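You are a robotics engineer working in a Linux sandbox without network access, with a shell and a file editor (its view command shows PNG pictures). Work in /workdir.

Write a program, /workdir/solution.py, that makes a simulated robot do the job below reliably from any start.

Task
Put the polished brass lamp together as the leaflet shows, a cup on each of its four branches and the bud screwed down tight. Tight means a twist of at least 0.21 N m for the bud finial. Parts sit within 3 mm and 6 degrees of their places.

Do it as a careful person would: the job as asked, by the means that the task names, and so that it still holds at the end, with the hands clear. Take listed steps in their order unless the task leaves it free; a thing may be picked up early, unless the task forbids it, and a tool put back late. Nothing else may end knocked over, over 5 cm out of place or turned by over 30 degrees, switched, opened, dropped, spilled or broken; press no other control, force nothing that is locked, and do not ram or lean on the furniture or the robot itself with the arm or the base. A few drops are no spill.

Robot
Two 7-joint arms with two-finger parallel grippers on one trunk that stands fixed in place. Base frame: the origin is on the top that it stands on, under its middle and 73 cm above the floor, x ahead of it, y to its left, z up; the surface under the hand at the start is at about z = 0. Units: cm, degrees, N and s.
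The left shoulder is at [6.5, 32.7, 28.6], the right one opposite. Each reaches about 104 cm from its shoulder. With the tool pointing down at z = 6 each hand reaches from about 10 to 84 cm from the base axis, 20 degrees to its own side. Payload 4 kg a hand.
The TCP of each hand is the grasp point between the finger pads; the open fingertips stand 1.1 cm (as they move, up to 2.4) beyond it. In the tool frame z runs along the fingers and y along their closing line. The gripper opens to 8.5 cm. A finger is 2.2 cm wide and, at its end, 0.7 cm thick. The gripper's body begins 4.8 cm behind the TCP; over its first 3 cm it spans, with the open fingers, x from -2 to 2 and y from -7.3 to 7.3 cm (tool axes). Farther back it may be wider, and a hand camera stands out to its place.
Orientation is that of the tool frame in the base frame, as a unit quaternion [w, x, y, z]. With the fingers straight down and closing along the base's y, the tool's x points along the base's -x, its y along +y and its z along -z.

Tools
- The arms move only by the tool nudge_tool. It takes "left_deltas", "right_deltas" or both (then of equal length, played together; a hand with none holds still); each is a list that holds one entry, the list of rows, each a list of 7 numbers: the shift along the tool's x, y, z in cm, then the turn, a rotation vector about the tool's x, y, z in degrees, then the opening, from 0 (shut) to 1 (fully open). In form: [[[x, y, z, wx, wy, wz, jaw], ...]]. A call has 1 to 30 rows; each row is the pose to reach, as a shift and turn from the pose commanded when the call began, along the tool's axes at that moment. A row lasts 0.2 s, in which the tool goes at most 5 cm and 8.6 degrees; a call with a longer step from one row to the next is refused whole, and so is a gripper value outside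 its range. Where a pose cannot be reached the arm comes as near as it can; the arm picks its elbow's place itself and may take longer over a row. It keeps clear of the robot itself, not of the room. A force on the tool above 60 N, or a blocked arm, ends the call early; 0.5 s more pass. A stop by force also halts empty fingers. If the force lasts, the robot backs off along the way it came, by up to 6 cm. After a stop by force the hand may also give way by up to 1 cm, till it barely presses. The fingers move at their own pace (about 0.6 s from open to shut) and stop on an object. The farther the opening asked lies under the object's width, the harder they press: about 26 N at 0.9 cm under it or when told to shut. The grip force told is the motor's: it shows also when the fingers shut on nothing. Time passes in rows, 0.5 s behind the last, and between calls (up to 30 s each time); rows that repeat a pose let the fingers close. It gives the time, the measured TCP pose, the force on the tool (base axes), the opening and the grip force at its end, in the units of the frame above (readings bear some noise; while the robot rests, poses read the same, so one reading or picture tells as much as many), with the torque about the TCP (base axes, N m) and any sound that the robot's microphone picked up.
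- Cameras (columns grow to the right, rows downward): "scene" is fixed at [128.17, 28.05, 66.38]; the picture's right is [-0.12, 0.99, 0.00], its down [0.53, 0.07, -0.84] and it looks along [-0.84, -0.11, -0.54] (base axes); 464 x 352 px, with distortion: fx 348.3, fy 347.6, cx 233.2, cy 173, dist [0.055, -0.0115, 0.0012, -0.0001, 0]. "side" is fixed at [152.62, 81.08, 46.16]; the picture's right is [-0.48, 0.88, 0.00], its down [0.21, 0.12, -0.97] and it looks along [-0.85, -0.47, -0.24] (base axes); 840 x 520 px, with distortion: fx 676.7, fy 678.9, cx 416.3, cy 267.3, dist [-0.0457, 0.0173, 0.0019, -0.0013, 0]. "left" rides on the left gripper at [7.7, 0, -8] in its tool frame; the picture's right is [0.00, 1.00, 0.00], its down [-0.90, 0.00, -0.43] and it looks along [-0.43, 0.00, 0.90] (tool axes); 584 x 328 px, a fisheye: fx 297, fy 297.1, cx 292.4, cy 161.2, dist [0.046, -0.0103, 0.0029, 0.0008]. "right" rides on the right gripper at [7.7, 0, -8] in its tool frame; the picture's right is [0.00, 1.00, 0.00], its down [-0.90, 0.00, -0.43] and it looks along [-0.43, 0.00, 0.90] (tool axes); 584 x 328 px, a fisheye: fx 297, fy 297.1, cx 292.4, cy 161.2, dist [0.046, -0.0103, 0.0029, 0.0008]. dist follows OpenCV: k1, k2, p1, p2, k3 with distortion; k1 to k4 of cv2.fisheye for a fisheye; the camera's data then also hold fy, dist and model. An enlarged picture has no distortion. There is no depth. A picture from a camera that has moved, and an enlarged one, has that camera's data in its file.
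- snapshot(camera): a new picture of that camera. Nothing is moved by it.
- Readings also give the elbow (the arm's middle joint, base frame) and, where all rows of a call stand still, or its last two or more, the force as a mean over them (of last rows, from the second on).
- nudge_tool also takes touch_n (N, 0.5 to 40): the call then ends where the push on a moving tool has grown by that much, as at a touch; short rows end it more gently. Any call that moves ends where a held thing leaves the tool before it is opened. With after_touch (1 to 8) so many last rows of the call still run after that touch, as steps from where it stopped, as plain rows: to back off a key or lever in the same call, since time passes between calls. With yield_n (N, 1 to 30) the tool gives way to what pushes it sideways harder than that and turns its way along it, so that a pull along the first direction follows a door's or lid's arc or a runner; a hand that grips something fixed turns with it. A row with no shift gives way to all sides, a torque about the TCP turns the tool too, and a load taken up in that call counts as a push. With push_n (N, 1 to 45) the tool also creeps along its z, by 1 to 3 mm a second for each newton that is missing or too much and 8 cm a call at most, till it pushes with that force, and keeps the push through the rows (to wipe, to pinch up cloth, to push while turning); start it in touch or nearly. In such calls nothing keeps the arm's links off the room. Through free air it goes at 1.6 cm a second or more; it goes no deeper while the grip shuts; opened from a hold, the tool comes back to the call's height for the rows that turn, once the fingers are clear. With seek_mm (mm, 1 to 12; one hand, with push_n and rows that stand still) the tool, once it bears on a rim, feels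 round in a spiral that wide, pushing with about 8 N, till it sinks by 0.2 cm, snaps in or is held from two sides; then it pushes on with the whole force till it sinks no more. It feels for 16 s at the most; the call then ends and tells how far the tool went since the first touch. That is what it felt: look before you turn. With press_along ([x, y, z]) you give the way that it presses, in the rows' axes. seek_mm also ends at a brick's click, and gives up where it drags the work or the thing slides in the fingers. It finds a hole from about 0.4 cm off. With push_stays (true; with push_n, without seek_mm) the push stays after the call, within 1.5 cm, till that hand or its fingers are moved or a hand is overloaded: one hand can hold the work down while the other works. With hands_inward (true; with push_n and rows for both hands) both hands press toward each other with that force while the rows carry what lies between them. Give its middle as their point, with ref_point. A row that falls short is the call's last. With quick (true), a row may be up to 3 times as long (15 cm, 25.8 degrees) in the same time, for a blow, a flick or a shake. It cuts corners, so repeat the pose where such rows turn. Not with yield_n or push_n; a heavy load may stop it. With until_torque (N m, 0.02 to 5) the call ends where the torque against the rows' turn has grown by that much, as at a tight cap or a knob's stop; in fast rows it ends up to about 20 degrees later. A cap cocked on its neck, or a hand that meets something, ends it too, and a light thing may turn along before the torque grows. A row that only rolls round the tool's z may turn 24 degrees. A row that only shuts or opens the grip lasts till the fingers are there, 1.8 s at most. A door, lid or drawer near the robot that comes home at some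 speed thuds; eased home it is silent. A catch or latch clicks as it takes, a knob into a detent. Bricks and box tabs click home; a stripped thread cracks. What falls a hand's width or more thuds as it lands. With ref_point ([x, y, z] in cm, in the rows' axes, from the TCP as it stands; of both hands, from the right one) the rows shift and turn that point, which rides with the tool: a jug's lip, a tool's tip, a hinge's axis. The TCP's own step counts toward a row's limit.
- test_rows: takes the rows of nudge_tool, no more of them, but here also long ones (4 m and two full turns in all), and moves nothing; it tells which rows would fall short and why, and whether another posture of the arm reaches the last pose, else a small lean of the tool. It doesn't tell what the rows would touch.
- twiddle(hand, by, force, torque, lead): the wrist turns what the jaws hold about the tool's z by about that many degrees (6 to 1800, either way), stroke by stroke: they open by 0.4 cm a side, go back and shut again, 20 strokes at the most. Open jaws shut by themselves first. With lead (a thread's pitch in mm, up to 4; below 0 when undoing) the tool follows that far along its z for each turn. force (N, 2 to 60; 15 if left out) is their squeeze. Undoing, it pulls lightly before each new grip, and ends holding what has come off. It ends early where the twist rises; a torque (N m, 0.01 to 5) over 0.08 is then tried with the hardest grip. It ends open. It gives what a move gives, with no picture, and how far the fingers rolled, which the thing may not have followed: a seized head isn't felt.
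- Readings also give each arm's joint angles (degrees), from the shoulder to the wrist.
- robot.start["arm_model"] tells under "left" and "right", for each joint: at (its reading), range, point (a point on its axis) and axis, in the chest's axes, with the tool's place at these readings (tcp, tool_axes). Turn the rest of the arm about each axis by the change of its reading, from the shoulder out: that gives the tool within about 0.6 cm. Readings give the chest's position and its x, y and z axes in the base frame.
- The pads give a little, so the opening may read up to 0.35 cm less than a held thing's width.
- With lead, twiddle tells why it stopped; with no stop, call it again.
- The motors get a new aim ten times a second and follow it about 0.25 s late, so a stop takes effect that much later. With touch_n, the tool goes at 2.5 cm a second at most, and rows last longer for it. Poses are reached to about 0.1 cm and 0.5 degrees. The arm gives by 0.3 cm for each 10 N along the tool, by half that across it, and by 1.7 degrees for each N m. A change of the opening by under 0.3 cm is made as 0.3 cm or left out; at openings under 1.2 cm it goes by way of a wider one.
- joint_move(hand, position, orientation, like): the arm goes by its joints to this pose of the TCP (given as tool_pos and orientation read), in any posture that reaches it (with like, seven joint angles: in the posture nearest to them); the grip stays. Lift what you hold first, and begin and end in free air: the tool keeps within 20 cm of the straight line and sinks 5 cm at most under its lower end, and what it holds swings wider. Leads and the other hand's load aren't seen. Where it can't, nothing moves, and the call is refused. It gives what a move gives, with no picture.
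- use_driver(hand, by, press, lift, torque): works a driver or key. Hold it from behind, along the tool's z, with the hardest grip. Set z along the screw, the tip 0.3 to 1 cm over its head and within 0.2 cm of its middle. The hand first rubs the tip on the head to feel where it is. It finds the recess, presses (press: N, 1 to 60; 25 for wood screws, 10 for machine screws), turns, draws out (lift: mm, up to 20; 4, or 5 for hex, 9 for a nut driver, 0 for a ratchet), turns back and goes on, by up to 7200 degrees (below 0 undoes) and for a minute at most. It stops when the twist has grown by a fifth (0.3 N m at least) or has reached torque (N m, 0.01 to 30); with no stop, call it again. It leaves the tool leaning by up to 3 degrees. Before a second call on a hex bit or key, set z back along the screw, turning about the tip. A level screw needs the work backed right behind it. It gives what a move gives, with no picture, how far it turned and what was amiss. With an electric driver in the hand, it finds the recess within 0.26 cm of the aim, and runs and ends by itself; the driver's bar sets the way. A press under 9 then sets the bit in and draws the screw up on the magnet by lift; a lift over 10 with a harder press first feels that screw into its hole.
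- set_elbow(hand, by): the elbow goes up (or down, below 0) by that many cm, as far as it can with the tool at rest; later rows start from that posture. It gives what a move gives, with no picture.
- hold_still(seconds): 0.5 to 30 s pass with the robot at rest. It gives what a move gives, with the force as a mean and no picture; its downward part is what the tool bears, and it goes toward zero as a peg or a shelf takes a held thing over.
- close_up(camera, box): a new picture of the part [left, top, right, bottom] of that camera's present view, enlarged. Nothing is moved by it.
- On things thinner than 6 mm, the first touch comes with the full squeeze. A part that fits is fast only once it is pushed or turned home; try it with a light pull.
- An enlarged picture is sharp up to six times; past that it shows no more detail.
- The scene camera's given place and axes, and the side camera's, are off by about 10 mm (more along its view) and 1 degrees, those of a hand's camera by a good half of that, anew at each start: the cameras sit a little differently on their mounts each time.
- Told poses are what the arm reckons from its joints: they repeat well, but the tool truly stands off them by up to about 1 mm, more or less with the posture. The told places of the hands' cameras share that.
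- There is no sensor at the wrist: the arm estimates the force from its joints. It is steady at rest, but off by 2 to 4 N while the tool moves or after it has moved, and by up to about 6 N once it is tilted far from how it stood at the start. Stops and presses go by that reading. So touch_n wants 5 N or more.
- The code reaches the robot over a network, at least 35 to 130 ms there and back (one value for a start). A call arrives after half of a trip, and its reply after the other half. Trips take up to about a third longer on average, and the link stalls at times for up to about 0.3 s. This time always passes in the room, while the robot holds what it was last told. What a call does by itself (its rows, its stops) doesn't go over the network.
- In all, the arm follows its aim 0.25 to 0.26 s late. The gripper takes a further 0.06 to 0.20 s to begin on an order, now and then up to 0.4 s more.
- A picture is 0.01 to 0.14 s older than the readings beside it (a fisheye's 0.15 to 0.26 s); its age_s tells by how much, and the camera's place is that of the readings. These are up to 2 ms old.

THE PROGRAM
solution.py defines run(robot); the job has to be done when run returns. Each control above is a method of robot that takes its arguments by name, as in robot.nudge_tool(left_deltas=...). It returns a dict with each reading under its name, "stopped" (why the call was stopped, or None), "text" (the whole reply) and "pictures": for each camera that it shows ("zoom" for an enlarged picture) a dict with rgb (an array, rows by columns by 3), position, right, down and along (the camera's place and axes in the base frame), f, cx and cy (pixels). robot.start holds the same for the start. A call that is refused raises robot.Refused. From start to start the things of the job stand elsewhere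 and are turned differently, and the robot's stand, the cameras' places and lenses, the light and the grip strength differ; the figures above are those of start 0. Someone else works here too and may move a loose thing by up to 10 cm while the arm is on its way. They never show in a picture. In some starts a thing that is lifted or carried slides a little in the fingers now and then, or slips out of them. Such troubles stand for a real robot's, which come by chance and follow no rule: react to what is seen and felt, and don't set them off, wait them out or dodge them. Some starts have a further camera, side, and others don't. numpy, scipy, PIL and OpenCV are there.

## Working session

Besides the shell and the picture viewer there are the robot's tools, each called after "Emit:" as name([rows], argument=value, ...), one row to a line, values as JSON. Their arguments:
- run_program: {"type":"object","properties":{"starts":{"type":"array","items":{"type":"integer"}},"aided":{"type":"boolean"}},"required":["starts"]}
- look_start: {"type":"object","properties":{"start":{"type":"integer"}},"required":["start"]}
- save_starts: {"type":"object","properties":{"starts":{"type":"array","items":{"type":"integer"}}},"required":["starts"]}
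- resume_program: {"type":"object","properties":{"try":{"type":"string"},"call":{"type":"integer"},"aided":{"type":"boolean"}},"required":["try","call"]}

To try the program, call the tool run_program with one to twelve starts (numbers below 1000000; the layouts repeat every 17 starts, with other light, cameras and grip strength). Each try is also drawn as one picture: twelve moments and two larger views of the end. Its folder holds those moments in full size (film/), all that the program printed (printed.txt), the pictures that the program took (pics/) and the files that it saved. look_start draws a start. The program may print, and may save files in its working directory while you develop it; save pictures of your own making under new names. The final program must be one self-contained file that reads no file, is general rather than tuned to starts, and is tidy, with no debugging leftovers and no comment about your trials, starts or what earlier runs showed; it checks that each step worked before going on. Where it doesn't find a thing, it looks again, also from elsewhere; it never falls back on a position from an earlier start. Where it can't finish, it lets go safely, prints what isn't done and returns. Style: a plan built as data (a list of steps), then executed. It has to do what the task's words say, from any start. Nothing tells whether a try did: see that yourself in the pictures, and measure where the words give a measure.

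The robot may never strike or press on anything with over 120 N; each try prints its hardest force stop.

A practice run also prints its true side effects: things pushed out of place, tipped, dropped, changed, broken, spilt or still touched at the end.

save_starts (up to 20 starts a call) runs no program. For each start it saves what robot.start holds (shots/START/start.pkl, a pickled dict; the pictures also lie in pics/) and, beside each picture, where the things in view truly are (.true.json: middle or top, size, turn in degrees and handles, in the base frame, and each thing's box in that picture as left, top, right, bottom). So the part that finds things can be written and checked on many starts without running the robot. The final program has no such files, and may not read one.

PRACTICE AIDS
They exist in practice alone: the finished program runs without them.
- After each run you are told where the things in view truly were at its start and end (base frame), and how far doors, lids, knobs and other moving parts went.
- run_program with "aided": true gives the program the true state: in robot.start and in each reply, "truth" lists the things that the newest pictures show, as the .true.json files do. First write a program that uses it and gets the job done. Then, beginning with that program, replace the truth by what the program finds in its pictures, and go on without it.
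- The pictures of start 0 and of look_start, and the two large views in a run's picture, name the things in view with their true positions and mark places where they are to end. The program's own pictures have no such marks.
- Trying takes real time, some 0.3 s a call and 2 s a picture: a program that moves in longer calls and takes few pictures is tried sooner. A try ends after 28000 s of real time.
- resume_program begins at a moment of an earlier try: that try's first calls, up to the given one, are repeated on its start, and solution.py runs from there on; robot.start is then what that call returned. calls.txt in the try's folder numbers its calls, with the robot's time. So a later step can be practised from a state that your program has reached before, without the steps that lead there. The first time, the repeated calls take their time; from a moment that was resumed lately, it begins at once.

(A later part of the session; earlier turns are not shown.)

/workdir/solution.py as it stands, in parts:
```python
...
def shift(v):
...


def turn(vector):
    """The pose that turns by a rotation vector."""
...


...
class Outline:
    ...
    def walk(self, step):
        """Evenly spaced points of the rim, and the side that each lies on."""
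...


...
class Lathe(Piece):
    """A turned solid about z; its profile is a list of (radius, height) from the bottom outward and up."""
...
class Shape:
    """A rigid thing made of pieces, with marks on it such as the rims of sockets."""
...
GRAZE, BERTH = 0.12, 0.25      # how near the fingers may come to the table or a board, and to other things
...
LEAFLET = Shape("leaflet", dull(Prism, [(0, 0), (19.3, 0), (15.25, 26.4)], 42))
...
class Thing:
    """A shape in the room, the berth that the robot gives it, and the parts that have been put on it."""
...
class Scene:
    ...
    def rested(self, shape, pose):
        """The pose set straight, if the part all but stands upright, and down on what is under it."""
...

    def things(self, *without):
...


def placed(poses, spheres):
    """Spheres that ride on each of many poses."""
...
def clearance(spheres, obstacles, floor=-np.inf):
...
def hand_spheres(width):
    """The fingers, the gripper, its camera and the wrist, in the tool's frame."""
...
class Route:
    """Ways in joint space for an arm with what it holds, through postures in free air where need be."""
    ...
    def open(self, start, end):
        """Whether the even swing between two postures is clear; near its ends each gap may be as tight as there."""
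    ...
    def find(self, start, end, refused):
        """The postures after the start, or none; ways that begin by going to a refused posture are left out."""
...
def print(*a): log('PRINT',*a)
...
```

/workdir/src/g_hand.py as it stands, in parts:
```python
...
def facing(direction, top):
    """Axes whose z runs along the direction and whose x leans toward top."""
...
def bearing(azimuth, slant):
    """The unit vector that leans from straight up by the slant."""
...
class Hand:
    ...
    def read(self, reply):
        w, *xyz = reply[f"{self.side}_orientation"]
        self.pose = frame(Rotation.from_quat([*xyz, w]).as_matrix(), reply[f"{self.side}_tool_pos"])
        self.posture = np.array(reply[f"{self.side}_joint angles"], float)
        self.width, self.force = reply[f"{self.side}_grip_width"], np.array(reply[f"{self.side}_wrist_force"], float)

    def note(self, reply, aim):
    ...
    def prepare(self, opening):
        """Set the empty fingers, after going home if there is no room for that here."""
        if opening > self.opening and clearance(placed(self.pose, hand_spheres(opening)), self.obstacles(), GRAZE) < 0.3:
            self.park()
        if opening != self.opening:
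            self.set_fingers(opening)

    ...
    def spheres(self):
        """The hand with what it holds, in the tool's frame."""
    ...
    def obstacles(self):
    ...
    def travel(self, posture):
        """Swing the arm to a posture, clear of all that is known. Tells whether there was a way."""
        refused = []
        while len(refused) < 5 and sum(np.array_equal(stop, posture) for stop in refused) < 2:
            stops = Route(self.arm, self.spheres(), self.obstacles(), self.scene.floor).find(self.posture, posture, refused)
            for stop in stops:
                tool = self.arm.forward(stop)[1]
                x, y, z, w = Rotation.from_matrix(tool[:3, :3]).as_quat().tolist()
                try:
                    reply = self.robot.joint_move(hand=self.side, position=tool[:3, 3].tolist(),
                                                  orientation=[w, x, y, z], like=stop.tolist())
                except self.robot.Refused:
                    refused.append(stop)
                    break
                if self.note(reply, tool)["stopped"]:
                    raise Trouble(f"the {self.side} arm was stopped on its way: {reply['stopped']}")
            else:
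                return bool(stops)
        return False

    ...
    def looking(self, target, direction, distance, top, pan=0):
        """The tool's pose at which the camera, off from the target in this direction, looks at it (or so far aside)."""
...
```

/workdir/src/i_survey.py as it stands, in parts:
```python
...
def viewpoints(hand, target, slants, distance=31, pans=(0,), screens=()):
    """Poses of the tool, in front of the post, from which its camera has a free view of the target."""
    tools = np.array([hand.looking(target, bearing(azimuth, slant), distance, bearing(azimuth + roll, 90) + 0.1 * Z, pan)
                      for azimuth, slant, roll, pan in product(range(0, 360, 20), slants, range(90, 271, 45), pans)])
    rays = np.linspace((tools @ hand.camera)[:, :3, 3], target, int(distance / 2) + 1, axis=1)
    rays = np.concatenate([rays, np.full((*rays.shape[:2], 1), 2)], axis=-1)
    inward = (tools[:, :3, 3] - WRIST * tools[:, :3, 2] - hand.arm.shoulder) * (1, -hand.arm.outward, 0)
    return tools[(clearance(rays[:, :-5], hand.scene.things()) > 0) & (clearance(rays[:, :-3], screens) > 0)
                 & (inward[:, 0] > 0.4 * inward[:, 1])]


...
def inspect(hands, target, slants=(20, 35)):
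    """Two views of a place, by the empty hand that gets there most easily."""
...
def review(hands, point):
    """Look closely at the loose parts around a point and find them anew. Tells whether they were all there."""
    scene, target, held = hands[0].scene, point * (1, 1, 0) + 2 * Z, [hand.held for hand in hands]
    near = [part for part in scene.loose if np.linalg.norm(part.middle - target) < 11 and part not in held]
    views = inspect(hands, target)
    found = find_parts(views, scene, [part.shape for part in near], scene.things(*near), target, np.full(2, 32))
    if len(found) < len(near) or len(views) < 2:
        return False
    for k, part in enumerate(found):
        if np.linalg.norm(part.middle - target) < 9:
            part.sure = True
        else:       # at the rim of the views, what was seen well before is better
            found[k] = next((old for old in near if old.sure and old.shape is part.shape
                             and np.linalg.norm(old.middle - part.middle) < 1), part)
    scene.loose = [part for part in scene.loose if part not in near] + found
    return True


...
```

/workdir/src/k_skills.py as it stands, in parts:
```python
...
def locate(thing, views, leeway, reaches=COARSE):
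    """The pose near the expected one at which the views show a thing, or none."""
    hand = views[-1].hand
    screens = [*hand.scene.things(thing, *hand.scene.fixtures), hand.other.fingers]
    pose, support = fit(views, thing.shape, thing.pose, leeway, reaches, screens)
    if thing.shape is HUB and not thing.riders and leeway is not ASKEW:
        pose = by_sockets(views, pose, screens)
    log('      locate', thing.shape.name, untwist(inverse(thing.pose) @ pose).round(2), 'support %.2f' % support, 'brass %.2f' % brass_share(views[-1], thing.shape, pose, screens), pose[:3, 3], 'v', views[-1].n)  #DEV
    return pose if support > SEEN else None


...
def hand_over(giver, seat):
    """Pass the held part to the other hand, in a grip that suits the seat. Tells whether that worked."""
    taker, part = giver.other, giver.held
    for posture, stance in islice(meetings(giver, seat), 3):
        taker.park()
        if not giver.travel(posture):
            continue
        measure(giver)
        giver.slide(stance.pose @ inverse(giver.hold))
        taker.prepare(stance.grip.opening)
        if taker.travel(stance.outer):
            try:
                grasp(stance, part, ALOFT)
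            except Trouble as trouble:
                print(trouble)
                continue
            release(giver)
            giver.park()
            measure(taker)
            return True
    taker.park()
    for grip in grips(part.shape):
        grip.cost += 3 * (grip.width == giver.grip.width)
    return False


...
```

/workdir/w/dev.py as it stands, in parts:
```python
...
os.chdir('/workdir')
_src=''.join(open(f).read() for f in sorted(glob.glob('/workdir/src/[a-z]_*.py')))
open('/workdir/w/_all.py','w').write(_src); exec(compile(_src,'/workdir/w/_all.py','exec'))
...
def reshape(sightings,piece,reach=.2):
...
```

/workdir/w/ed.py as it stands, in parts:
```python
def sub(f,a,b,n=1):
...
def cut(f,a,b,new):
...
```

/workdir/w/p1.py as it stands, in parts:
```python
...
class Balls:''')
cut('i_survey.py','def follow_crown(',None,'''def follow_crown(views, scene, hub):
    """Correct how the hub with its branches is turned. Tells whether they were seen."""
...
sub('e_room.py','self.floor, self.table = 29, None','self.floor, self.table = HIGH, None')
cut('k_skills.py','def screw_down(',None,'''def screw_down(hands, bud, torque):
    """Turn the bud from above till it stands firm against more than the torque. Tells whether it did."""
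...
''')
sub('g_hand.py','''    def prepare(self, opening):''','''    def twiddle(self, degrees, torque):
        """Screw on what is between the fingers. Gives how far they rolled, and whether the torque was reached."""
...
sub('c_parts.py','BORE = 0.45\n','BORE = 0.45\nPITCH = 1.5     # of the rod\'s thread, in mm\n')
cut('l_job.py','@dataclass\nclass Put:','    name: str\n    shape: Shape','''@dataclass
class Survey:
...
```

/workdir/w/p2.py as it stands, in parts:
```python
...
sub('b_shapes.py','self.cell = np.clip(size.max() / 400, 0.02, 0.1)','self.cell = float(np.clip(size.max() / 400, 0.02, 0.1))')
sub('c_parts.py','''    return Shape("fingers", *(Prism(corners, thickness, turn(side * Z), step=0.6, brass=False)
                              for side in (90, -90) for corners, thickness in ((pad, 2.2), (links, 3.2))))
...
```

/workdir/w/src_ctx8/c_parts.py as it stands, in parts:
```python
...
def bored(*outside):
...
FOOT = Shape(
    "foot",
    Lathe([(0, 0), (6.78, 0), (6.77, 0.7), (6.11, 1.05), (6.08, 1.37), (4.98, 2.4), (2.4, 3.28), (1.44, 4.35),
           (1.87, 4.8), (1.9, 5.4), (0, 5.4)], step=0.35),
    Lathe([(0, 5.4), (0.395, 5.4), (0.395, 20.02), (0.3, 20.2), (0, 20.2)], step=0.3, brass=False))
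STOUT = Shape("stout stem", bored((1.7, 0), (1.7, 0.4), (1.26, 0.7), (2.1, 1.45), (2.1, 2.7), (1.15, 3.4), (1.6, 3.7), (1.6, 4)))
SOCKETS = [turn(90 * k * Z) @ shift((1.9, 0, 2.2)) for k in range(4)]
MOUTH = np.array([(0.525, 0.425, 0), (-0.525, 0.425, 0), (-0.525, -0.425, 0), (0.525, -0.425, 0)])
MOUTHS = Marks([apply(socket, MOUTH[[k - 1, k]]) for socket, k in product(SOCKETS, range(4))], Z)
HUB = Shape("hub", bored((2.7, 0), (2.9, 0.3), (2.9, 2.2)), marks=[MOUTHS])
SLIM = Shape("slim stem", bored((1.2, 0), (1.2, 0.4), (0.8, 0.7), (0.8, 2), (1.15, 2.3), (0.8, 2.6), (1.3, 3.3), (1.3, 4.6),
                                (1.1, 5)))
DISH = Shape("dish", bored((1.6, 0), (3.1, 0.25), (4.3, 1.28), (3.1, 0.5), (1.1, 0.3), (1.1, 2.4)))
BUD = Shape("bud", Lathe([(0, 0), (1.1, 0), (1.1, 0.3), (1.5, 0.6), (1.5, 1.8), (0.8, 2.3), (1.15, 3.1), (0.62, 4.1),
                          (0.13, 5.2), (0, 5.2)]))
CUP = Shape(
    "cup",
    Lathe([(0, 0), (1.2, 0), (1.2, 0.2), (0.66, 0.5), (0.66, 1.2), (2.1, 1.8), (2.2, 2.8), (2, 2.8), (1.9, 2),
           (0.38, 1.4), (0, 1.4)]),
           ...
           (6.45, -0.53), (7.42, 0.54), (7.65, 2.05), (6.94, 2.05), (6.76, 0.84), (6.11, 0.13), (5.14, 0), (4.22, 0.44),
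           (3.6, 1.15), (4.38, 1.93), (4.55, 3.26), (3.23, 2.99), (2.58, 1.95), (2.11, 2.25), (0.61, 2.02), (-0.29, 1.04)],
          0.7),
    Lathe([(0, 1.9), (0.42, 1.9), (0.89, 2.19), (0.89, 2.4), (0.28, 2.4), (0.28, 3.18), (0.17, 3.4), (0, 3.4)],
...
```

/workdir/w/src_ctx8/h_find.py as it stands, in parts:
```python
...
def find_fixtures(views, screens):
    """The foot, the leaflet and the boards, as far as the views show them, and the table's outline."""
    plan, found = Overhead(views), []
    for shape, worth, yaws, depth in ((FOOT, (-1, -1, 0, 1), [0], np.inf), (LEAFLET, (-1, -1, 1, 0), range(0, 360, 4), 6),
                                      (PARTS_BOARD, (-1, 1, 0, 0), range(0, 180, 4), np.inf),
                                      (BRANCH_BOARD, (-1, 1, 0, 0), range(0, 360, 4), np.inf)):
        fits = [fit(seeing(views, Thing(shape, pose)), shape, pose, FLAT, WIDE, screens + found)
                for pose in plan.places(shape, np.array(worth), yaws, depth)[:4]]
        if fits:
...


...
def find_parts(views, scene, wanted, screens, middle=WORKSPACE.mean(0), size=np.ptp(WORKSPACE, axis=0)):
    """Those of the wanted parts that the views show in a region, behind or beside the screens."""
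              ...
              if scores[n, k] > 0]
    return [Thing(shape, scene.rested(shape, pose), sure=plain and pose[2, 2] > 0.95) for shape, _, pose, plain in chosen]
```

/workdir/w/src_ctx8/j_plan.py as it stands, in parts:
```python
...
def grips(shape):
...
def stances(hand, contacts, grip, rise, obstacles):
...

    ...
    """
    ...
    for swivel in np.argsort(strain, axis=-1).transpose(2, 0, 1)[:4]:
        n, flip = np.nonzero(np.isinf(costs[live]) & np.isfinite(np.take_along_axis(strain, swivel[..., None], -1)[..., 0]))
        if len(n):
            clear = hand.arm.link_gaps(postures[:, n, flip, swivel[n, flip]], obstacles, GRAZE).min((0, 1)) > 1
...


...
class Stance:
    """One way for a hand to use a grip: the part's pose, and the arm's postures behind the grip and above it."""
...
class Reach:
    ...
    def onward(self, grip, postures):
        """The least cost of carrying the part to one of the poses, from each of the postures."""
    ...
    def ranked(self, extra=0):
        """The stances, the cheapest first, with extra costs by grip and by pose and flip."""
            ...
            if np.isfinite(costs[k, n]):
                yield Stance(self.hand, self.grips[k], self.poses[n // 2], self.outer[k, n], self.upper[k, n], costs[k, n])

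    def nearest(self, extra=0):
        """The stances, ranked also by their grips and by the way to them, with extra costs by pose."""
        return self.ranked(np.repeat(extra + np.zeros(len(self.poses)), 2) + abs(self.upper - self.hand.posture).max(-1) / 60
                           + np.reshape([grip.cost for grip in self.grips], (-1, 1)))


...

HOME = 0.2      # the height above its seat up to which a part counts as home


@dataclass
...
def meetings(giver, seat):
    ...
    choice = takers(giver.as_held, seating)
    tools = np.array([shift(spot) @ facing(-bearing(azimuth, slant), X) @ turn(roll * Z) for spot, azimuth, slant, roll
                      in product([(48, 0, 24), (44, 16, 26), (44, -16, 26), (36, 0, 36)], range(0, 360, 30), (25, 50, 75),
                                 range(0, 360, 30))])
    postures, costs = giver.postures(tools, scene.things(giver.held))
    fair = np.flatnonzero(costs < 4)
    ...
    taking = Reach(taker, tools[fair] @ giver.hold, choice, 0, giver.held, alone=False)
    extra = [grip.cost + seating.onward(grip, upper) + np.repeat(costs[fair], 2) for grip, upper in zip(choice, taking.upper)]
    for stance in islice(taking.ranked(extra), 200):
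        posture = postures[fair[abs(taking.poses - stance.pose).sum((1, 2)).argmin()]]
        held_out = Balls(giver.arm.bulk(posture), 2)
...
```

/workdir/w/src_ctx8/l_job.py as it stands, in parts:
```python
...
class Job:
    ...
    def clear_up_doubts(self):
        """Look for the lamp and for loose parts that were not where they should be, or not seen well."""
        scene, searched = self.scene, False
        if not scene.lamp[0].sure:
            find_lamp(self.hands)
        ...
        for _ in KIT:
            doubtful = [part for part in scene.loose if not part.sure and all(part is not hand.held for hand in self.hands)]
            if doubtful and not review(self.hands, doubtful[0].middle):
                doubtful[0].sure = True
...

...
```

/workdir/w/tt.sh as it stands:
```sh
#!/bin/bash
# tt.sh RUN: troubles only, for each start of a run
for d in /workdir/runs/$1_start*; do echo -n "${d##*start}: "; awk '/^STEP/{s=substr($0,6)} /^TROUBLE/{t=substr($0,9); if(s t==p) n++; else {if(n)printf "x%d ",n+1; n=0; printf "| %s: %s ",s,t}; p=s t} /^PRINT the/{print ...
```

```bash
cd /workdir && python - <<'E'
exec(open('w/ed.py').read())
sub('c_parts.py','''STOUT = Shape("stout stem", bored((1.7, 0), (1.7, 0.4), (1.26, 0.7), (2.1, 1.45), (2.1, 2.7), (1.15, 3.4), (1.6, 3.7), (1.6, 4)))
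''','''STOUT = Shape(
    "stout stem",
    bored((1.7, 0), (1.7, 0.4), (1.26, 0.7), (2.1, 1.45), (2.1, 2.7), (1.15, 3.4), (1.6, 3.7), (1.6, 4)))
''')
cut('c_parts.py','SLIM = Shape(','DISH = ','''SLIM = Shape(
    "slim stem",
    bored((1.2, 0), (1.2, 0.4), (0.8, 0.7), (0.8, 2), (1.15, 2.3), (0.8, 2.6), (1.3, 3.3), (1.3, 4.6), (1.1, 5)))
''')
cut('c_parts.py','BUD = Shape(','CUP = ','''BUD = Shape(
    "bud",
    Lathe([(0, 0), (1.1, 0), (1.1, 0.3), (1.5, 0.6), (1.5, 1.8), (0.8, 2.3), (1.15, 3.1), (0.62, 4.1), (0.13, 5.2),
           (0, 5.2)]))
''')
sub('c_parts.py','''(2.11, 2.25), (0.61, 2.02), (-0.29, 1.04)],
          0.7),''','''(2.11, 2.25), (0.61, 2.02),
           (-0.29, 1.04)], 0.7),''')
sub('g_hand.py','''        if opening > self.opening and clearance(placed(self.pose, hand_spheres(opening)), self.obstacles(), GRAZE) < 0.3:
''','''        room = clearance(placed(self.pose, hand_spheres(opening)), self.obstacles(), GRAZE)
        if opening > self.opening and room < 0.3:
''')
sub('g_hand.py','''            stops = Route(self.arm, self.spheres(), self.obstacles(), self.scene.floor).find(self.posture, posture, refused)
''','''            route = Route(self.arm, self.spheres(), self.obstacles(), self.scene.floor)
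            stops = route.find(self.posture, posture, refused)
''')
sub('h_find.py','''    for shape, worth, yaws, depth in ((FOOT, (-1, -1, 0, 1), [0], np.inf), (LEAFLET, (-1, -1, 1, 0), range(0, 360, 4), 6),
''','''    for shape, worth, yaws, depth in ((FOOT, (-1, -1, 0, 1), [0], np.inf),
                                      (LEAFLET, (-1, -1, 1, 0), range(0, 360, 4), 6),
''')
sub('h_find.py','''    return [Thing(shape, scene.rested(shape, pose), sure=plain and pose[2, 2] > 0.95) for shape, _, pose, plain in chosen]''',
'''    return [Thing(shape, scene.rested(shape, pose), sure=plain and pose[2, 2] > 0.95)
            for shape, _, pose, plain in chosen]''')
sub('i_survey.py','''    tools = np.array([hand.looking(target, bearing(azimuth, slant), distance, bearing(azimuth + roll, 90) + 0.1 * Z, pan)
                      for azimuth, slant, roll, pan in product(range(0, 360, 20), slants, range(90, 271, 45), pans)])
''','''    tools = np.array([
        hand.looking(target, bearing(azimuth, slant), distance, bearing(azimuth + roll, 90) + 0.1 * Z, pan)
        for azimuth, slant, roll, pan in product(range(0, 360, 20), slants, range(90, 271, 45), pans)])
''')
sub('j_plan.py','''        n, flip = np.nonzero(np.isinf(costs[live]) & np.isfinite(np.take_along_axis(strain, swivel[..., None], -1)[..., 0]))
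''','''        possible = np.isfinite(np.take_along_axis(strain, swivel[..., None], -1)[..., 0])
        n, flip = np.nonzero(np.isinf(costs[live]) & possible)
''')
sub('j_plan.py','''                yield Stance(self.hand, self.grips[k], self.poses[n // 2], self.outer[k, n], self.upper[k, n], costs[k, n])
''','''                yield Stance(self.hand, self.grips[k], self.poses[n // 2], self.outer[k, n], self.upper[k, n],
                             costs[k, n])
''')
sub('j_plan.py','''        return self.ranked(np.repeat(extra + np.zeros(len(self.poses)), 2) + abs(self.upper - self.hand.posture).max(-1) / 60
                           + np.reshape([grip.cost for grip in self.grips], (-1, 1)))
''','''        by_grip = np.reshape([grip.cost for grip in self.grips], (-1, 1))
        by_pose = np.repeat(extra + np.zeros(len(self.poses)), 2)
        return self.ranked(by_grip + by_pose + abs(self.upper - self.hand.posture).max(-1) / 60)
''')
cut('j_plan.py','''    tools = np.array([shift(spot) @ facing(''','''    postures, costs = giver.postures''','''    tools = np.array([shift(spot) @ facing(-bearing(azimuth, slant), X) @ turn(roll * Z) for spot, azimuth, slant, roll
                      in product(MEETING_POINTS, range(0, 360, 30), (25, 50, 75), range(0, 360, 30))])
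''')
sub('j_plan.py','''HOME = 0.2      # the height above its seat up to which a part counts as home
''','''HOME = 0.2      # the height above its seat up to which a part counts as home
MEETING_POINTS = [(48, 0, 24), (44, 16, 26), (44, -16, 26), (36, 0, 36)]      # within reach of both arms
''')
sub('j_plan.py','''    extra = [grip.cost + seating.onward(grip, upper) + np.repeat(costs[fair], 2) for grip, upper in zip(choice, taking.upper)]
''','''    extra = [grip.cost + seating.onward(grip, upper) + np.repeat(costs[fair], 2)
             for grip, upper in zip(choice, taking.upper)]
''')
sub('l_job.py','''            doubtful = [part for part in scene.loose if not part.sure and all(part is not hand.held for hand in self.hands)]
''','''            doubtful = [part for part in scene.loose if not part.sure and part not in held]
''')
sub('l_job.py','''        scene, searched = self.scene, False
''','''        scene, held, searched = self.scene, [hand.held for hand in self.hands], False
''')
sub('i_survey.py','''    views = inspect(hands, target)
    found = find_parts(views, scene, [part.shape for part in near], scene.things(*near), target, np.full(2, 32))
    if len(found) < len(near) or len(views) < 2:
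        return False
''','''    views = inspect(hands, target)
    if len(views) < 2:
        return False
    found = find_parts(views, scene, [part.shape for part in near], scene.things(*near), target, np.full(2, 32))
    if len(found) < len(near):
        return False
''')
sub('k_skills.py','''    hand = views[-1].hand
    screens = [*hand.scene.things(thing''','''    if not views:
        return None
    hand = views[-1].hand
    screens = [*hand.scene.things(thing''')
sub('l_job.py','''    except Trouble as trouble:
        print(f"Giving up: {trouble}.")
''','''    except Exception as trouble:        # whatever it was, the hands still have to let go safely
        print(f"Giving up: {trouble}.")
''')
import glob
for f in sorted(glob.glob('/workdir/src/[a-z]_*.py')):
    s=open(f).read().rstrip('\n')+'\n'
    open(f,'w').write(s if 'l_job' in f else s+'\n\n')
E
w/build.sh final && awk 'length>120' solution.py | wc -l && python - <<'E'
import ast,re
s=open('/workdir/solution.py').read(); t=ast.parse(s)
names={}
for n in ast.walk(t):
    if isinstance(n,ast.Name) and isinstance(n.ctx,ast.Load): names[n.id]=names.get(n.id,0)+1
    if isinstance(n,ast.Attribute) and isinstance(n.ctx,ast.Load): names['.'+n.attr]=names.get('.'+n.attr,0)+1
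for n in t.body:
    if isinstance(n,(ast.FunctionDef,ast.ClassDef)) and n.name not in names: print('unused',n.name)
    if isinstance(n,(ast.Import,ast.ImportFrom)):
        for a in n.names:
            if (a.asname or a.name) not in names: print('unused import',a.name)
    if isinstance(n,ast.Assign):
        for x in ast.walk(n):
            if isinstance(x,ast.Name) and isinstance(x.ctx,ast.Store) and x.id not in names: print('unused const',x.id)
    if isinstance(n,ast.ClassDef):
        for m in n.body:
            if isinstance(m,ast.FunctionDef) and not m.name.startswith('__') and '.'+m.name not in names: print('unused method',n.name,m.name)
for n in ast.walk(t):
    if isinstance(n,ast.Attribute) and isinstance(n.ctx,ast.Store) and '.'+n.attr not in names: print('attr never read',n.attr)
    if isinstance(n,ast.FunctionDef):
        st={x.id for x in ast.walk(n) if isinstance(x,ast.Name) and isinstance(x.ctx,ast.Store)}|{a.arg for a in n.args.args}
        ld={x.id for x in ast.walk(n) if isinstance(x,ast.Name) and isinstance(x.ctx,ast.Load)}
        u=st-ld-{'_','self'}
        if u: print('unused local',n.name,u)
print([ (m.start(), s.count('\n',0,m.start())) for m in re.finditer(r'\n{4,}',s)], re.findall(r'[ \t]+\n',s))
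E
```

```text
2322 solution.py
0
unused run
unused local contours {'eye'}
attr never read force
[] []
```

```bash
cd /workdir && python - <<'E'
exec(open('w/ed.py').read())
sub('g_hand.py','''        self.width, self.force = reply[f"{self.side}_grip_width"], np.array(reply[f"{self.side}_wrist_force"], float)
''','''        self.width = reply[f"{self.side}_grip_width"]
''')
E
grep -n '\.force' src/[a-z]_*.py w/devtail.py w/smoke.py; w/build.sh w/e11.py && OMP_NUM_THREADS=1 python w/smoke.py 2>&1 | tail -25 | cut -c1-200; df -h /workdir | tail -1; du -sh runs
```

```text
2417 solution.py
  File "/workdir/solution.py", line 2311, in do
    raise Trouble("too many attempts")
<run_path>.Trouble: too many attempts

   #1941 0s/120 joint l q [119, -41, 76, 96, 40, 94, 136] dq 169  -> [42.44, 33.97, 32.34] F [0.0, 0.0, 0.0] w 8.53 
   #1942 0s/120 joint r q [21, 27, -22, 82, 10, 73, 137] dq 87  -> [45.58, -5.81, 26.07] F [0.0, 0.0, 0.0] w 8.53 
real 119.80679607391357 cpu 124.531287251 MB 281
UNDEFINED k in top
UNDEFINED socket in top
UNDEFINED side in top
UNDEFINED segment in top
UNDEFINED s in top
/dev/vda        252G  5.3G   76G   7% /
3.5G	runs
```

```bash
cd /workdir && cat w/smoke.py | head -50
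```

```text
# runs solution.py against a kinematic mock with blank pictures: catches errors in the first calls and undefined names
import pickle, runpy, numpy as np, os, sys, ast, builtins, symtable
os.makedirs('/tmp/smoke',exist_ok=True); os.chdir('/tmp/smoke'); src=open('/workdir/solution.py').read()
G=runpy.run_path('/workdir/solution.py')
def walk(t):
    for s in t.get_symbols():
        if s.is_global() and s.is_referenced() and s.get_name() not in G and not hasattr(builtins,s.get_name()): print('UNDEFINED',s.get_name(),'in',t.get_name())
    for c in t.get_children(): walk(c)
walk(symtable.symtable(src,'s','exec'))
class R:
    class Refused(Exception): pass
    start=pickle.load(open('/workdir/shots/0/start.pkl','rb'))
    def __getattr__(s,name):
        def f(**k):
            p=s.start['pictures']['left']
            return dict(s.start,stopped=None,text='',pictures={'zoom':p})
        return f
G['run'](R())
if os.path.exists('trace.txt'): os.system('tail -7 trace.txt | cut -c1-150')
```

Emit:
run_program(starts=[102,108,113,104,115,109,103,107,112])

```text
start 102: the program ran to its end; ended at 1394 s after 682 calls; force stops 0; side effects: none; picture: runs/026_start102/film.png
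truly, at the start (base frame, cm): lamp foot middle [32.4, 10.4, 10.1], turned -60.0 degrees; stout lamp stem middle [40.2, 36.6, 2.8], turned -137.0 degrees; branch hub middle [46.6, 26.8, 1.9], turned 115.0 degrees; slim lamp stem middle [54.7, 24.0, 3.3], turned 35.0 degrees; crown dish middle [51.6, 43.2, 2.0], turned 41.0 degrees; lamp branch middle [4.6, -12.8, 2.7], turned -136.0 degrees; lamp branch middle [17.9, -22.5, 1.2], turned -157.0 degrees; lamp branch middle [18.4, -12.0, 2.7], turned -77.0 degrees; lamp branch middle [25.7, -7.9, 1.3], turned 125.0 degrees; wick cup middle [53.3, 31.4, 2.2], turned 41.0 degrees; wick cup middle [59.3, 36.6, 2.2], turned 41.0 degrees; wick cup middle [61.8, 20.1, 1.4], turned -133.0 degrees; wick cup middle [67.1, 32.7, 2.2], turned 55.0 degrees; bud finial middle [48.8, 35.5, 2.0], turned 77.0 degrees; brass lamp leaflet middle [36.9, 57.4, 13.3], turned 47.0 degrees; lamp parts board middle [52.0, 32.1, 0.4], turned 41.0 degrees
truly, at the end (base frame, cm): lamp foot middle [32.4, 10.4, 10.1], turned -60.0 degrees; stout lamp stem middle [32.4, 10.4, 7.4], turned -151.0 degrees; branch hub middle [32.5, 10.4, 10.5], turned 60.0 degrees; slim lamp stem middle [32.4, 10.4, 14.1], turned -7.0 degrees; crown dish middle [32.5, 10.4, 17.8], turned -62.0 degrees; lamp branch middle [35.3, 15.5, 12.3], turned 60.0 degrees; lamp branch middle [27.5, 13.3, 12.3], turned 150.0 degrees; lamp branch middle [37.5, 7.5, 12.3], turned -30.0 degrees; lamp branch middle [29.6, 5.4, 12.3], turned -120.0 degrees; wick cup middle [40.6, 5.8, 15.2], turned -3.0 degrees; wick cup middle [37.1, 18.5, 15.2], turned 41.0 degrees; wick cup middle [27.9, 2.3, 15.2], turned 168.0 degrees; wick cup middle [24.3, 15.1, 15.2], turned -35.0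 degrees; bud finial middle [32.4, 10.4, 21.6], turned 25.0 degrees; brass lamp leaflet middle [36.1, 58.5, 13.3], turned 50.0 degrees

start 108: the program ran to its end; ended at 1695 s after 835 calls; force stops 0; side effects: none; picture: runs/026_start108/film.png
truly, at the start (base frame, cm): lamp foot middle [19.8, 4.9, 10.1], turned 175.0 degrees; stout lamp stem middle [41.7, -19.1, 2.8], turned 6.0 degrees; branch hub middle [28.5, -16.9, 1.9], turned -28.0 degrees; slim lamp stem middle [17.6, -17.4, 3.3], turned 158.0 degrees; crown dish middle [37.2, -36.3, 2.0], turned -84.0 degrees; lamp branch middle [33.9, 37.3, 2.1], turned -60.0 degrees; lamp branch middle [21.9, 35.0, 1.5], turned 176.0 degrees; lamp branch middle [18.5, 23.8, 1.5], turned 144.0 degrees; lamp branch middle [26.8, 45.2, 1.1], turned 150.0 degrees; wick cup middle [28.3, -26.9, 2.2], turned -88.0 degrees; wick cup middle [28.5, -34.9, 2.2], turned -88.0 degrees; wick cup middle [20.3, -27.2, 2.2], turned -88.0 degrees; wick cup middle [20.6, -35.2, 2.2], turned -88.0 degrees; bud finial middle [36.8, -24.2, 3.4], turned -88.0 degrees; brass lamp leaflet middle [57.2, -24.9, 13.3], turned -88.0 degrees; lamp parts board middle [29.8, -26.4, 0.4], turned -88.0 degrees
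truly, at the end (base frame, cm): lamp foot middle [19.8, 5.0, 10.1], turned 175.0 degrees; stout lamp stem middle [19.8, 4.9, 7.4], turned -38.0 degrees; branch hub middle [19.8, 5.0, 10.5], turned -29.0 degrees; slim lamp stem middle [19.9, 4.9, 14.1], turned 159.0 degrees; crown dish middle [19.8, 4.9, 17.8], turned -98.0 degrees; lamp branch middle [22.6, 10.0, 12.3], turned 61.0 degrees; lamp branch middle [17.0, -0.1, 12.3], turned -119.0 degrees; lamp branch middle [14.7, 7.8, 12.3], turned 151.0 degrees; lamp branch middle [24.9, 2.2, 12.3], turned -29.0 degrees; wick cup middle [24.3, 13.2, 15.2], turned -26.0 degrees; wick cup middle [27.9, 0.5, 15.2], turned -51.0 degrees; wick cup middle [11.6, 9.5, 15.2], turned -137.0 degrees; wick cup middle [15.3, -3.2, 15.2], turned 105.0 degrees; bud finial middle [19.8, 5.0, 21.6], turned -171.0 degrees

start 113: the program ran to its end; ended at 1524 s after 731 calls; force stops 0; side effects: none; picture: runs/026_start113/film.png
truly, at the start (base frame, cm): lamp foot middle [19.3, 2.8, 10.1], turned 110.0 degrees; stout lamp stem middle [44.0, -16.1, 2.8], turned -179.0 degrees; branch hub middle [29.4, -15.9, 1.9], turned 125.0 degrees; slim lamp stem middle [13.5, -37.4, 1.2], turned 89.0 degrees; crown dish middle [41.0, -34.7, 2.0], turned -155.0 degrees; lamp branch middle [18.8, 27.9, 1.2], turned -131.0 degrees; lamp branch middle [20.4, 41.6, 1.5], turned 152.0 degrees; lamp branch middle [20.7, 36.0, 2.7], turned 146.0 degrees; lamp branch middle [36.2, 41.2, 1.1], turned -123.0 degrees; wick cup middle [31.1, -27.7, 2.2], turned -89.0 degrees; wick cup middle [23.9, -36.5, 2.2], turned -10.0 degrees; wick cup middle [13.8, -18.8, 1.7], turned 139.0 degrees; wick cup middle [21.5, -27.2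, 2.2], turned -26.0 degrees; bud finial middle [37.5, -23.0, 3.4], turned -90.0 degrees; brass lamp leaflet middle [60.3, -23.0, 13.3], turned -93.0 degrees; lamp parts board middle [30.5, -25.0, 0.4], turned -90.0 degrees
truly, at the end (base frame, cm): lamp foot middle [19.3, 2.8, 10.1], turned 110.0 degrees; stout lamp stem middle [19.4, 2.8, 7.4], turned -135.0 degrees; branch hub middle [19.3, 2.9, 10.5], turned 135.0 degrees; slim lamp stem middle [19.3, 2.8, 14.1], turned 113.0 degrees; crown dish middle [19.3, 2.9, 17.8], turned -64.0 degrees; lamp branch middle [15.1, 7.0, 12.3], turned 135.0 degrees; lamp branch middle [15.2, -1.2, 12.3], turned -135.0 degrees; lamp branch middle [23.3, 7.0, 12.3], turned 45.0 degrees; lamp branch middle [23.4, -1.2, 12.3], turned -45.0 degrees; wick cup middle [12.6, 9.4, 15.2], turned -144.0 degrees; wick cup middle [12.8, -3.8, 15.2], turned -52.0 degrees; wick cup middle [25.8, -3.7, 15.2], turned 141.0 degrees; wick cup middle [25.8, 9.5, 15.2], turned -10.0 degrees; bud finial middle [19.3, 2.8, 21.6], turned -62.0 degrees

start 104: the program ran to its end; ended at 1532 s after 767 calls; force stops 0; side effects: none; picture: runs/026_start104/film.png
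truly, at the start (base frame, cm): lamp foot middle [34.8, 15.2, 10.1], turned -175.0 degrees; stout lamp stem middle [45.3, 39.6, 2.8], turned -85.0 degrees; branch hub middle [47.6, 26.9, 1.9], turned -98.0 degrees; slim lamp stem middle [69.6, 23.5, 1.2], turned -137.0 degrees; crown dish middle [52.1, 47.6, 2.0], turned -76.0 degrees; lamp branch middle [13.8, -23.6, 1.5], turned -161.0 degrees; lamp branch middle [44.8, -1.8, 0.7], turned -136.0 degrees; lamp branch middle [11.3, -3.2, 1.1], turned 86.0 degrees; lamp branch middle [16.9, -17.1, 1.5], turned 77.0 degrees; wick cup middle [54.6, 33.1, 2.2], turned 165.0 degrees; wick cup middle [59.8, 37.1, 2.2], turned 45.0 degrees; wick cup middle [58.1, 15.2, 1.7], turned 103.0 degrees; wick cup middle [63.4, 31.5, 2.2], turned -76.0 degrees; bud finial middle [59.6, 26.4, 2.0], turned -42.0 degrees; brass lamp leaflet middle [36.6, 57.0, 13.3], turned 46.0 degrees; branch board middle [17.4, -12.6, 1.3], turned -34.0 degrees
truly, at the end (base frame, cm): lamp foot middle [34.8, 15.2, 10.1], turned -175.0 degrees; stout lamp stem middle [34.8, 15.2, 7.4], turned -115.0 degrees; branch hub middle [34.7, 15.1, 10.5], turned -105.0 degrees; slim lamp stem middle [34.8, 15.2, 14.1], turned -143.0 degrees; crown dish middle [34.7, 15.2, 17.8], turned -166.0 degrees; lamp branch middle [40.3, 13.7, 12.3], turned -15.0 degrees; lamp branch middle [36.2, 20.7, 12.3], turned 75.0 degrees; lamp branch middle [33.2, 9.6, 12.3], turned -105.0 degrees; lamp branch middle [29.1, 16.6, 12.3], turned 165.0 degrees; wick cup middle [37.1, 24.2, 15.2], turned 154.0 degrees; wick cup middle [25.7, 17.5, 15.2], turned 15.0 degrees; wick cup middle [32.2, 6.2, 15.2], turned 163.0 degrees; wick cup middle [43.8, 12.8, 15.2], turned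 -76.0 degrees; bud finial middle [34.8, 15.2, 21.6], turned 52.0 degrees; brass lamp leaflet middle [36.6, 57.0, 13.3], turned 46.0 degrees

start 115: the program ran to its end; ended at 1780 s after 853 calls; force stops 0; side effects: none; picture: runs/026_start115/film.png
truly, at the start (base frame, cm): lamp foot middle [37.2, 5.5, 10.1], turned -126.0 degrees; stout lamp stem middle [34.1, 33.0, 2.8], turned -59.0 degrees; branch hub middle [39.5, 28.0, 1.9], turned 43.0 degrees; slim lamp stem middle [43.9, 22.7, 3.3], turned -35.0 degrees; crown dish middle [44.9, 48.0, 2.0], turned -163.0 degrees; lamp branch middle [-11.5, -6.6, 0.7], turned 38.0 degrees; lamp branch middle [2.7, -22.0, 1.1], turned 28.0 degrees; lamp branch middle [25.6, -4.5, 1.2], turned 179.0 degrees; lamp branch middle [12.7, 2.6, 1.2], turned 28.0 degrees; wick cup middle [47.8, 33.0, 2.2], turned 43.0 degrees; wick cup middle [53.7, 38.4, 2.2], turned 43.0 degrees; wick cup middle [50.2, 24.0, 2.2], turned -135.0 degrees; wick cup middle [61.1, 24.8, 1.7], turned -11.0 degrees; bud finial middle [38.3, 39.1, 2.0], turned 123.0 degrees; lamp parts board middle [46.4, 33.7, 0.4], turned 43.0 degrees; brass lamp leaflet middle [29.5, 56.7, 13.3], turned 45.0 degrees
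truly, at the end (base frame, cm): lamp foot middle [37.2, 5.5, 10.1], turned -126.0 degrees; stout lamp stem middle [37.2, 5.5, 7.4], turned -118.0 degrees; branch hub middle [37.2, 5.5, 10.5], turned 62.0 degrees; slim lamp stem middle [37.2, 5.5, 14.1], turned -67.0 degrees; crown dish middle [37.2, 5.5, 17.8], turned 77.0 degrees; lamp branch middle [42.3, 2.9, 12.3], turned -28.0 degrees; lamp branch middle [39.8, 10.7, 12.3], turned 62.0 degrees; lamp branch middle [34.5, 0.4, 12.3], turned -118.0 degrees; lamp branch middle [32.1, 8.2, 12.3], turned 152.0 degrees; wick cup middle [32.8, -2.8, 15.2], turned 52.0 degrees; wick cup middle [28.9, 9.9, 15.2], turned -30.0 degrees; wick cup middle [41.5, 13.8, 15.2], turned -132.0 degrees; wick cup middle [45.4, 1.2, 15.2], turned -108.0 degrees; bud finial middle [37.2, 5.5, 21.6], turned -58.0 degrees; brass lamp leaflet middle [29.5, 56.7, 13.3], turned 45.0 degrees

start 109: the program ran to its end; ended at 1494 s after 753 calls; force stops 0; side effects: none; picture: runs/026_start109/film.png
truly, at the start (base frame, cm): lamp foot middle [17.1, -1.1, 10.1], turned 90.0 degrees; stout lamp stem middle [16.2, -14.5, 2.4], turned -122.0 degrees; branch hub middle [32.4, -16.3, 1.9], turned -98.0 degrees; slim lamp stem middle [23.0, -14.9, 3.3], turned -98.0 degrees; crown dish middle [41.0, -35.7, 2.0], turned 93.0 degrees; lamp branch middle [16.0, 35.1, 1.5], turned 94.0 degrees; lamp branch middle [17.6, 19.2, 1.5], turned -105.0 degrees; lamp branch middle [32.8, 17.8, 2.1], turned -63.0 degrees; lamp branch middle [20.0, 51.0, 0.7], turned -55.0 degrees; wick cup middle [31.2, -27.2, 2.2], turned 16.0 degrees; wick cup middle [27.8, -33.3, 2.2], turned -98.0 degrees; wick cup middle [18.1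, -23.7, 2.2], turned -33.0 degrees; wick cup middle [16.7, -34.4, 2.2], turned -46.0 degrees; bud finial middle [42.0, -23.6, 2.0], turned 155.0 degrees; brass lamp leaflet middle [59.3, -26.0, 13.3], turned -85.0 degrees; lamp parts board middle [30.6, -25.1, 0.4], turned -98.0 degrees
truly, at the end (base frame, cm): lamp foot middle [17.1, -1.1, 10.1], turned 90.0 degrees; stout lamp stem middle [17.1, -1.1, 7.4], turned -108.0 degrees; branch hub middle [17.1, -1.1, 10.5], turned -135.0 degrees; slim lamp stem middle [17.2, -1.1, 14.1], turned 8.0 degrees; crown dish middle [17.1, -1.1, 17.8], turned -177.0 degrees; lamp branch middle [13.0, -5.2, 12.3], turned -135.0 degrees; lamp branch middle [13.1, 3.0, 12.3], turned 135.0 degrees; lamp branch middle [21.2, 3.0, 12.3], turned 45.0 degrees; lamp branch middle [21.2, -5.2, 12.3], turned -45.0 degrees; wick cup middle [10.6, 5.5, 15.2], turned -46.0 degrees; wick cup middle [10.6, -7.7, 15.2], turned -142.0 degrees; wick cup middle [23.8, 5.4, 15.2], turned 14.0 degrees; wick cup middle [23.8, -7.8, 15.2], turned -76.0 degrees; bud finial middle [17.1, -1.1, 21.6], turned -69.0 degrees

start 103: the program ran to its end; ended at 1534 s after 737 calls; force stops 0; side effects: none; picture: runs/026_start103/film.png
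truly, at the start (base frame, cm): lamp foot middle [25.2, 3.5, 10.1], turned -175.0 degrees; stout lamp stem middle [40.3, -18.4, 2.8], turned -92.0 degrees; branch hub middle [28.8, -17.3, 1.9], turned -76.0 degrees; slim lamp stem middle [36.2, -25.9, 3.3], turned 31.0 degrees; crown dish middle [38.8, -34.3, 2.0], turned -92.0 degrees; lamp branch middle [15.1, 42.1, 1.1], turned -16.0 degrees; lamp branch middle [33.4, 41.4, 1.2], turned 162.0 degrees; lamp branch middle [16.9, 16.0, 1.2], turned 39.0 degrees; lamp branch middle [32.6, 17.9, 2.7], turned -94.0 degrees; wick cup middle [29.2, -25.3, 2.2], turned -54.0 degrees; wick cup middle [28.8, -35.5, 2.2], turned -92.0 degrees; wick cup middle [14.1, -28.9, 1.7], turned -90.0 degrees; wick cup middle [20.8, -35.3, 2.2], turned -92.0 degrees; bud finial middle [42.6, -27.4, 2.0], turned -88.0 degrees; brass lamp leaflet middle [57.6, -21.9, 13.3], turned -93.0 degrees; lamp parts board middle [30.5, -27.1, 0.4], turned -92.0 degrees
truly, at the end (base frame, cm): lamp foot middle [25.2, 3.5, 10.1], turned -175.0 degrees; stout lamp stem middle [25.2, 3.6, 7.4], turned -53.0 degrees; branch hub middle [25.2, 3.5, 10.5], turned -121.0 degrees; slim lamp stem middle [25.2, 3.5, 14.1], turned -8.0 degrees; crown dish middle [25.2, 3.5, 17.8], turned -81.0 degrees; lamp branch middle [22.2, -1.5, 12.3], turned -121.0 degrees; lamp branch middle [20.3, 6.5, 12.3], turned 149.0 degrees; lamp branch middle [28.2, 8.4, 12.3], turned 59.0 degrees; lamp branch middle [30.1, 0.5, 12.3], turned -31.0 degrees; wick cup middle [33.2, -1.4, 15.2], turned -55.0 degrees; wick cup middle [17.2, 8.3, 15.2], turned -145.0 degrees; wick cup middle [20.4, -4.5, 15.2], turned -136.0 degrees; wick cup middle [30.1, 11.4, 15.2],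 turned -62.0 degrees; bud finial middle [25.2, 3.5, 21.6], turned -19.0 degrees

start 107: the program ran to its end; ended at 1465 s after 692 calls; force stops 0; side effects: none; picture: runs/026_start107/film.png
truly, at the start (base frame, cm): lamp foot middle [20.9, -5.6, 10.1], turned 163.0 degrees; stout lamp stem middle [38.9, -24.4, 2.8], turned -134.0 degrees; branch hub middle [31.0, -26.0, 1.9], turned -90.0 degrees; slim lamp stem middle [12.6, -25.2, 1.2], turned -85.0 degrees; crown dish middle [40.4, -46.0, 2.0], turned 114.0 degrees; lamp branch middle [20.8, 29.0, 2.7], turned 144.0 degrees; lamp branch middle [34.5, 36.9, 1.1], turned -110.0 degrees; lamp branch middle [11.9, 13.4, 0.9], turned -41.0 degrees; lamp branch middle [22.4, 14.3, 3.3], turned 177.0 degrees; wick cup middle [29.0, -35.5, 2.2], turned -90.0 degrees; wick cup middle [26.7, -46.5, 2.2], turned 87.0 degrees; wick cup middle [19.8, -33.3, 2.2], turned -29.0 degrees; wick cup middle [18.0, -45.3, 2.2], turned -176.0 degrees; bud finial middle [48.7, -36.9, 1.2], turned 16.0 degrees; brass lamp leaflet middle [59.9, -36.4, 13.3], turned -90.0 degrees; lamp parts board middle [30.5, -35.0, 0.4], turned -90.0 degrees
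truly, at the end (base frame, cm): lamp foot middle [20.9, -5.6, 10.1], turned 163.0 degrees; stout lamp stem middle [20.9, -5.6, 7.4], turned 180.0 degrees; branch hub middle [20.9, -5.7, 10.5], turned -60.0 degrees; slim lamp stem middle [20.8, -5.6, 14.1], turned -143.0 degrees; crown dish middle [20.9, -5.6, 17.8], turned -96.0 degrees; lamp branch middle [18.0, -0.7, 12.3], turned 120.0 degrees; lamp branch middle [23.9, -10.7, 12.3], turned -60.0 degrees; lamp branch middle [15.9, -8.6, 12.3], turned -150.0 degrees; lamp branch middle [25.9, -2.8, 12.3], turned 30.0 degrees; wick cup middle [16.2, 2.3, 15.2], turned -166.0 degrees; wick cup middle [25.6, -13.7, 15.2], turned 86.0 degrees; wick cup middle [29.0, -1.0, 15.2], turned -59.0 degrees; wick cup middle [12.9, -10.4, 15.2], turned 141.0 degrees; bud finial middle [20.9, -5.6, 21.6], turned 118.0 degrees

start 112: the program ran to its end; ended at 1434 s after 720 calls; force stops 0; side effects: none; picture: runs/026_start112/film.png
truly, at the start (base frame, cm): lamp foot middle [32.1, -17.6, 10.1], turned 108.0 degrees; stout lamp stem middle [40.0, -36.0, 2.8], turned -90.0 degrees; branch hub middle [31.0, -36.0, 1.9], turned -90.0 degrees; slim lamp stem middle [40.3, -42.2, 3.3], turned 77.0 degrees; crown dish middle [42.7, -56.4, 2.0], turned -99.0 degrees; lamp branch middle [15.5, 21.4, 0.9], turned 82.0 degrees; lamp branch middle [18.3, 15.5, 1.2], turned -83.0 degrees; lamp branch middle [26.7, 8.6, 3.3], turned -172.0 degrees; lamp branch middle [27.6, 2.4, 3.3], turned -172.0 degrees; wick cup middle [29.0, -45.5, 2.2], turned -90.0 degrees; wick cup middle [29.0, -53.5, 2.2], turned -90.0 degrees; wick cup middle [14.0, -34.3, 1.7], turned -149.0 degrees; wick cup middle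 [22.5, -45.9, 2.2], turned 60.0 degrees; bud finial middle [41.3, -47.7, 2.0], turned -57.0 degrees; brass lamp leaflet middle [59.6, -45.5, 13.3], turned -88.0 degrees; lamp parts board middle [30.5, -45.0, 0.4], turned -90.0 degrees
truly, at the end (base frame, cm): lamp foot middle [32.0, -17.6, 10.1], turned 108.0 degrees; stout lamp stem middle [32.0, -17.5, 7.4], turned -121.0 degrees; branch hub middle [32.0, -17.6, 10.5], turned -75.0 degrees; slim lamp stem middle [32.1, -17.6, 14.1], turned 129.0 degrees; crown dish middle [32.1, -17.5, 17.8], turned 23.0 degrees; lamp branch middle [33.5, -23.2, 12.3], turned -75.0 degrees; lamp branch middle [26.4, -19.1, 12.3], turned -165.0 degrees; lamp branch middle [37.6, -16.1, 12.3], turned 15.0 degrees; lamp branch middle [30.6, -12.0, 12.3], turned 105.0 degrees; wick cup middle [41.1, -15.2, 15.2], turned -88.0 degrees; wick cup middle [29.7, -8.5, 15.2], turned -90.0 degrees; wick cup middle [34.4, -26.6, 15.2], turned 130.0 degrees; wick cup middle [23.0, -20.0, 15.2], turned 44.0 degrees; bud finial middle [32.0, -17.6, 21.6], turned 78.0 degrees
```

```bash
cd /workdir && w/tt.sh 026 260; grep -ah twidd runs/026_start1{02,08}/trace.txt | cut -c1-330; cat runs/026_start102/printed.txt | head
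```

```text
102: || refused 10  ALL DONE real 2459 cpu 152 MB 343
103: | branch 4: left arm has no way to its grip | cup 3: fingers missed cup || refused 4  ALL DONE real 2561 cpu 147 MB 380
104: | hub: push -0.03 | cup 3: fingers missed cup || refused 16  ALL DONE real 2625 cpu 132 MB 405
107: || refused 5  ALL DONE real 2431 cpu 125 MB 345
108: | cup 3: cup did not find its way in x2 || refused 3  ALL DONE real 2903 cpu 147 MB 341
109: | slim stem: slim stem has left fingers | slim stem: no slim stem can be gripped || refused 2  ALL DONE real 2501 cpu 120 MB 337
112: | hub: push 9.19 | hub: push -0.01 | branch 4: branch or lamp has shifted || refused 5  ALL DONE real 2454 cpu 104 MB 357
113: | cup 4: left arm has no way to its grip || refused 9  ALL DONE real 2623 cpu 126 MB 357
115: | branch 1: branch did not find its way in | cup 2: cup has left fingers || refused 15  ALL DONE real 2908 cpu 156 MB 361
   #495 942s/1612 twidd l  {'by': 1800, 'force': 20, 'torque': 0.3045, 'lead': 1.5} -> [32.38, 10.44, 21.52] F [-1.3, 2.3, 1.0] w 4.54 fingers rolled: 730.0 | strokes: 5
   #496 1004s/1778 twidd l  {'by': 1800, 'force': 20, 'torque': 0.3045, 'lead': 1.5} -> [32.38, 10.42, 21.27] F [-0.5, 2.2, 1.0] w 4.45 fingers rolled: 790.0 | strokes: 5
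   #497 1071s/1956 twidd l  {'by': 1800, 'force': 20, 'torque': 0.3045, 'lead': 1.5} -> [32.45, 10.43, 21.03] F [-1.4, 0.7, 0.2] w 4.45 fingers rolled: 667.0 | strokes: 6 | stopped: the twist at the wrist rose to the torque asked for
   #498 1082s/1983 twidd l  {'by': 1800, 'force': 20, 'torque': 0.3045, 'lead': 1.5} -> [32.47, 10.42, 21.03] F [-1.4, 2.5, 0.6] w 4.45 fingers rolled: 0.0 | strokes: 2 | stopped: the twist at the wrist rose to the torque asked for
   #499 1094s/2010 twidd l  {'by': 10, 'force': 20, 'torque': 0.378, 'lead': 1.5} -> [32.47, 10.41, 21.02] F [-2.3, 1.0, 2.3] w 4.45 fingers rolled: 0.0 | strokes: 2 | stopped: the twist at the wrist rose to the torque asked for
   #510 984s/1645 twidd l  {'by': 1800, 'force': 20, 'torque': 0.3045, 'lead': 1.5} -> [19.84, 4.95, 21.36] F [-0.4, -0.2, -0.4] w 4.67 fingers rolled: 840.0 | strokes: 6
   #511 1046s/1795 twidd l  {'by': 1800, 'force': 20, 'torque': 0.3045, 'lead': 1.5} -> [19.84, 4.97, 21.01] F [-2.2, 0.6, 1.5] w 4.67 fingers rolled: 800.0 | strokes: 5
   #512 1110s/1945 twidd l  {'by': 1800, 'force': 20, 'torque': 0.3045, 'lead': 1.5} -> [19.87, 4.93, 20.7] F [1.7, 0.8, 0.0] w 4.65 fingers rolled: 553.0 | strokes: 6 | stopped: the twist at the wrist rose to the torque asked for
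   #513 1121s/1968 twidd l  {'by': 1800, 'force': 20, 'torque': 0.3045, 'lead': 1.5} -> [19.82, 4.9, 20.69] F [1.7, 0.5, -2.8] w 4.44 fingers rolled: 1.0 | strokes: 2 | stopped: the twist at the wrist rose to the torque asked for
   #514 1133s/1991 twidd l  {'by': 10, 'force': 20, 'torque': 0.378, 'lead': 1.5} -> [19.85, 4.92, 20.68] F [-0.5, -0.2, 0.3] w 4.44 fingers rolled: 0.0 | strokes: 2 | stopped: the twist at the wrist rose to the torque asked for
```

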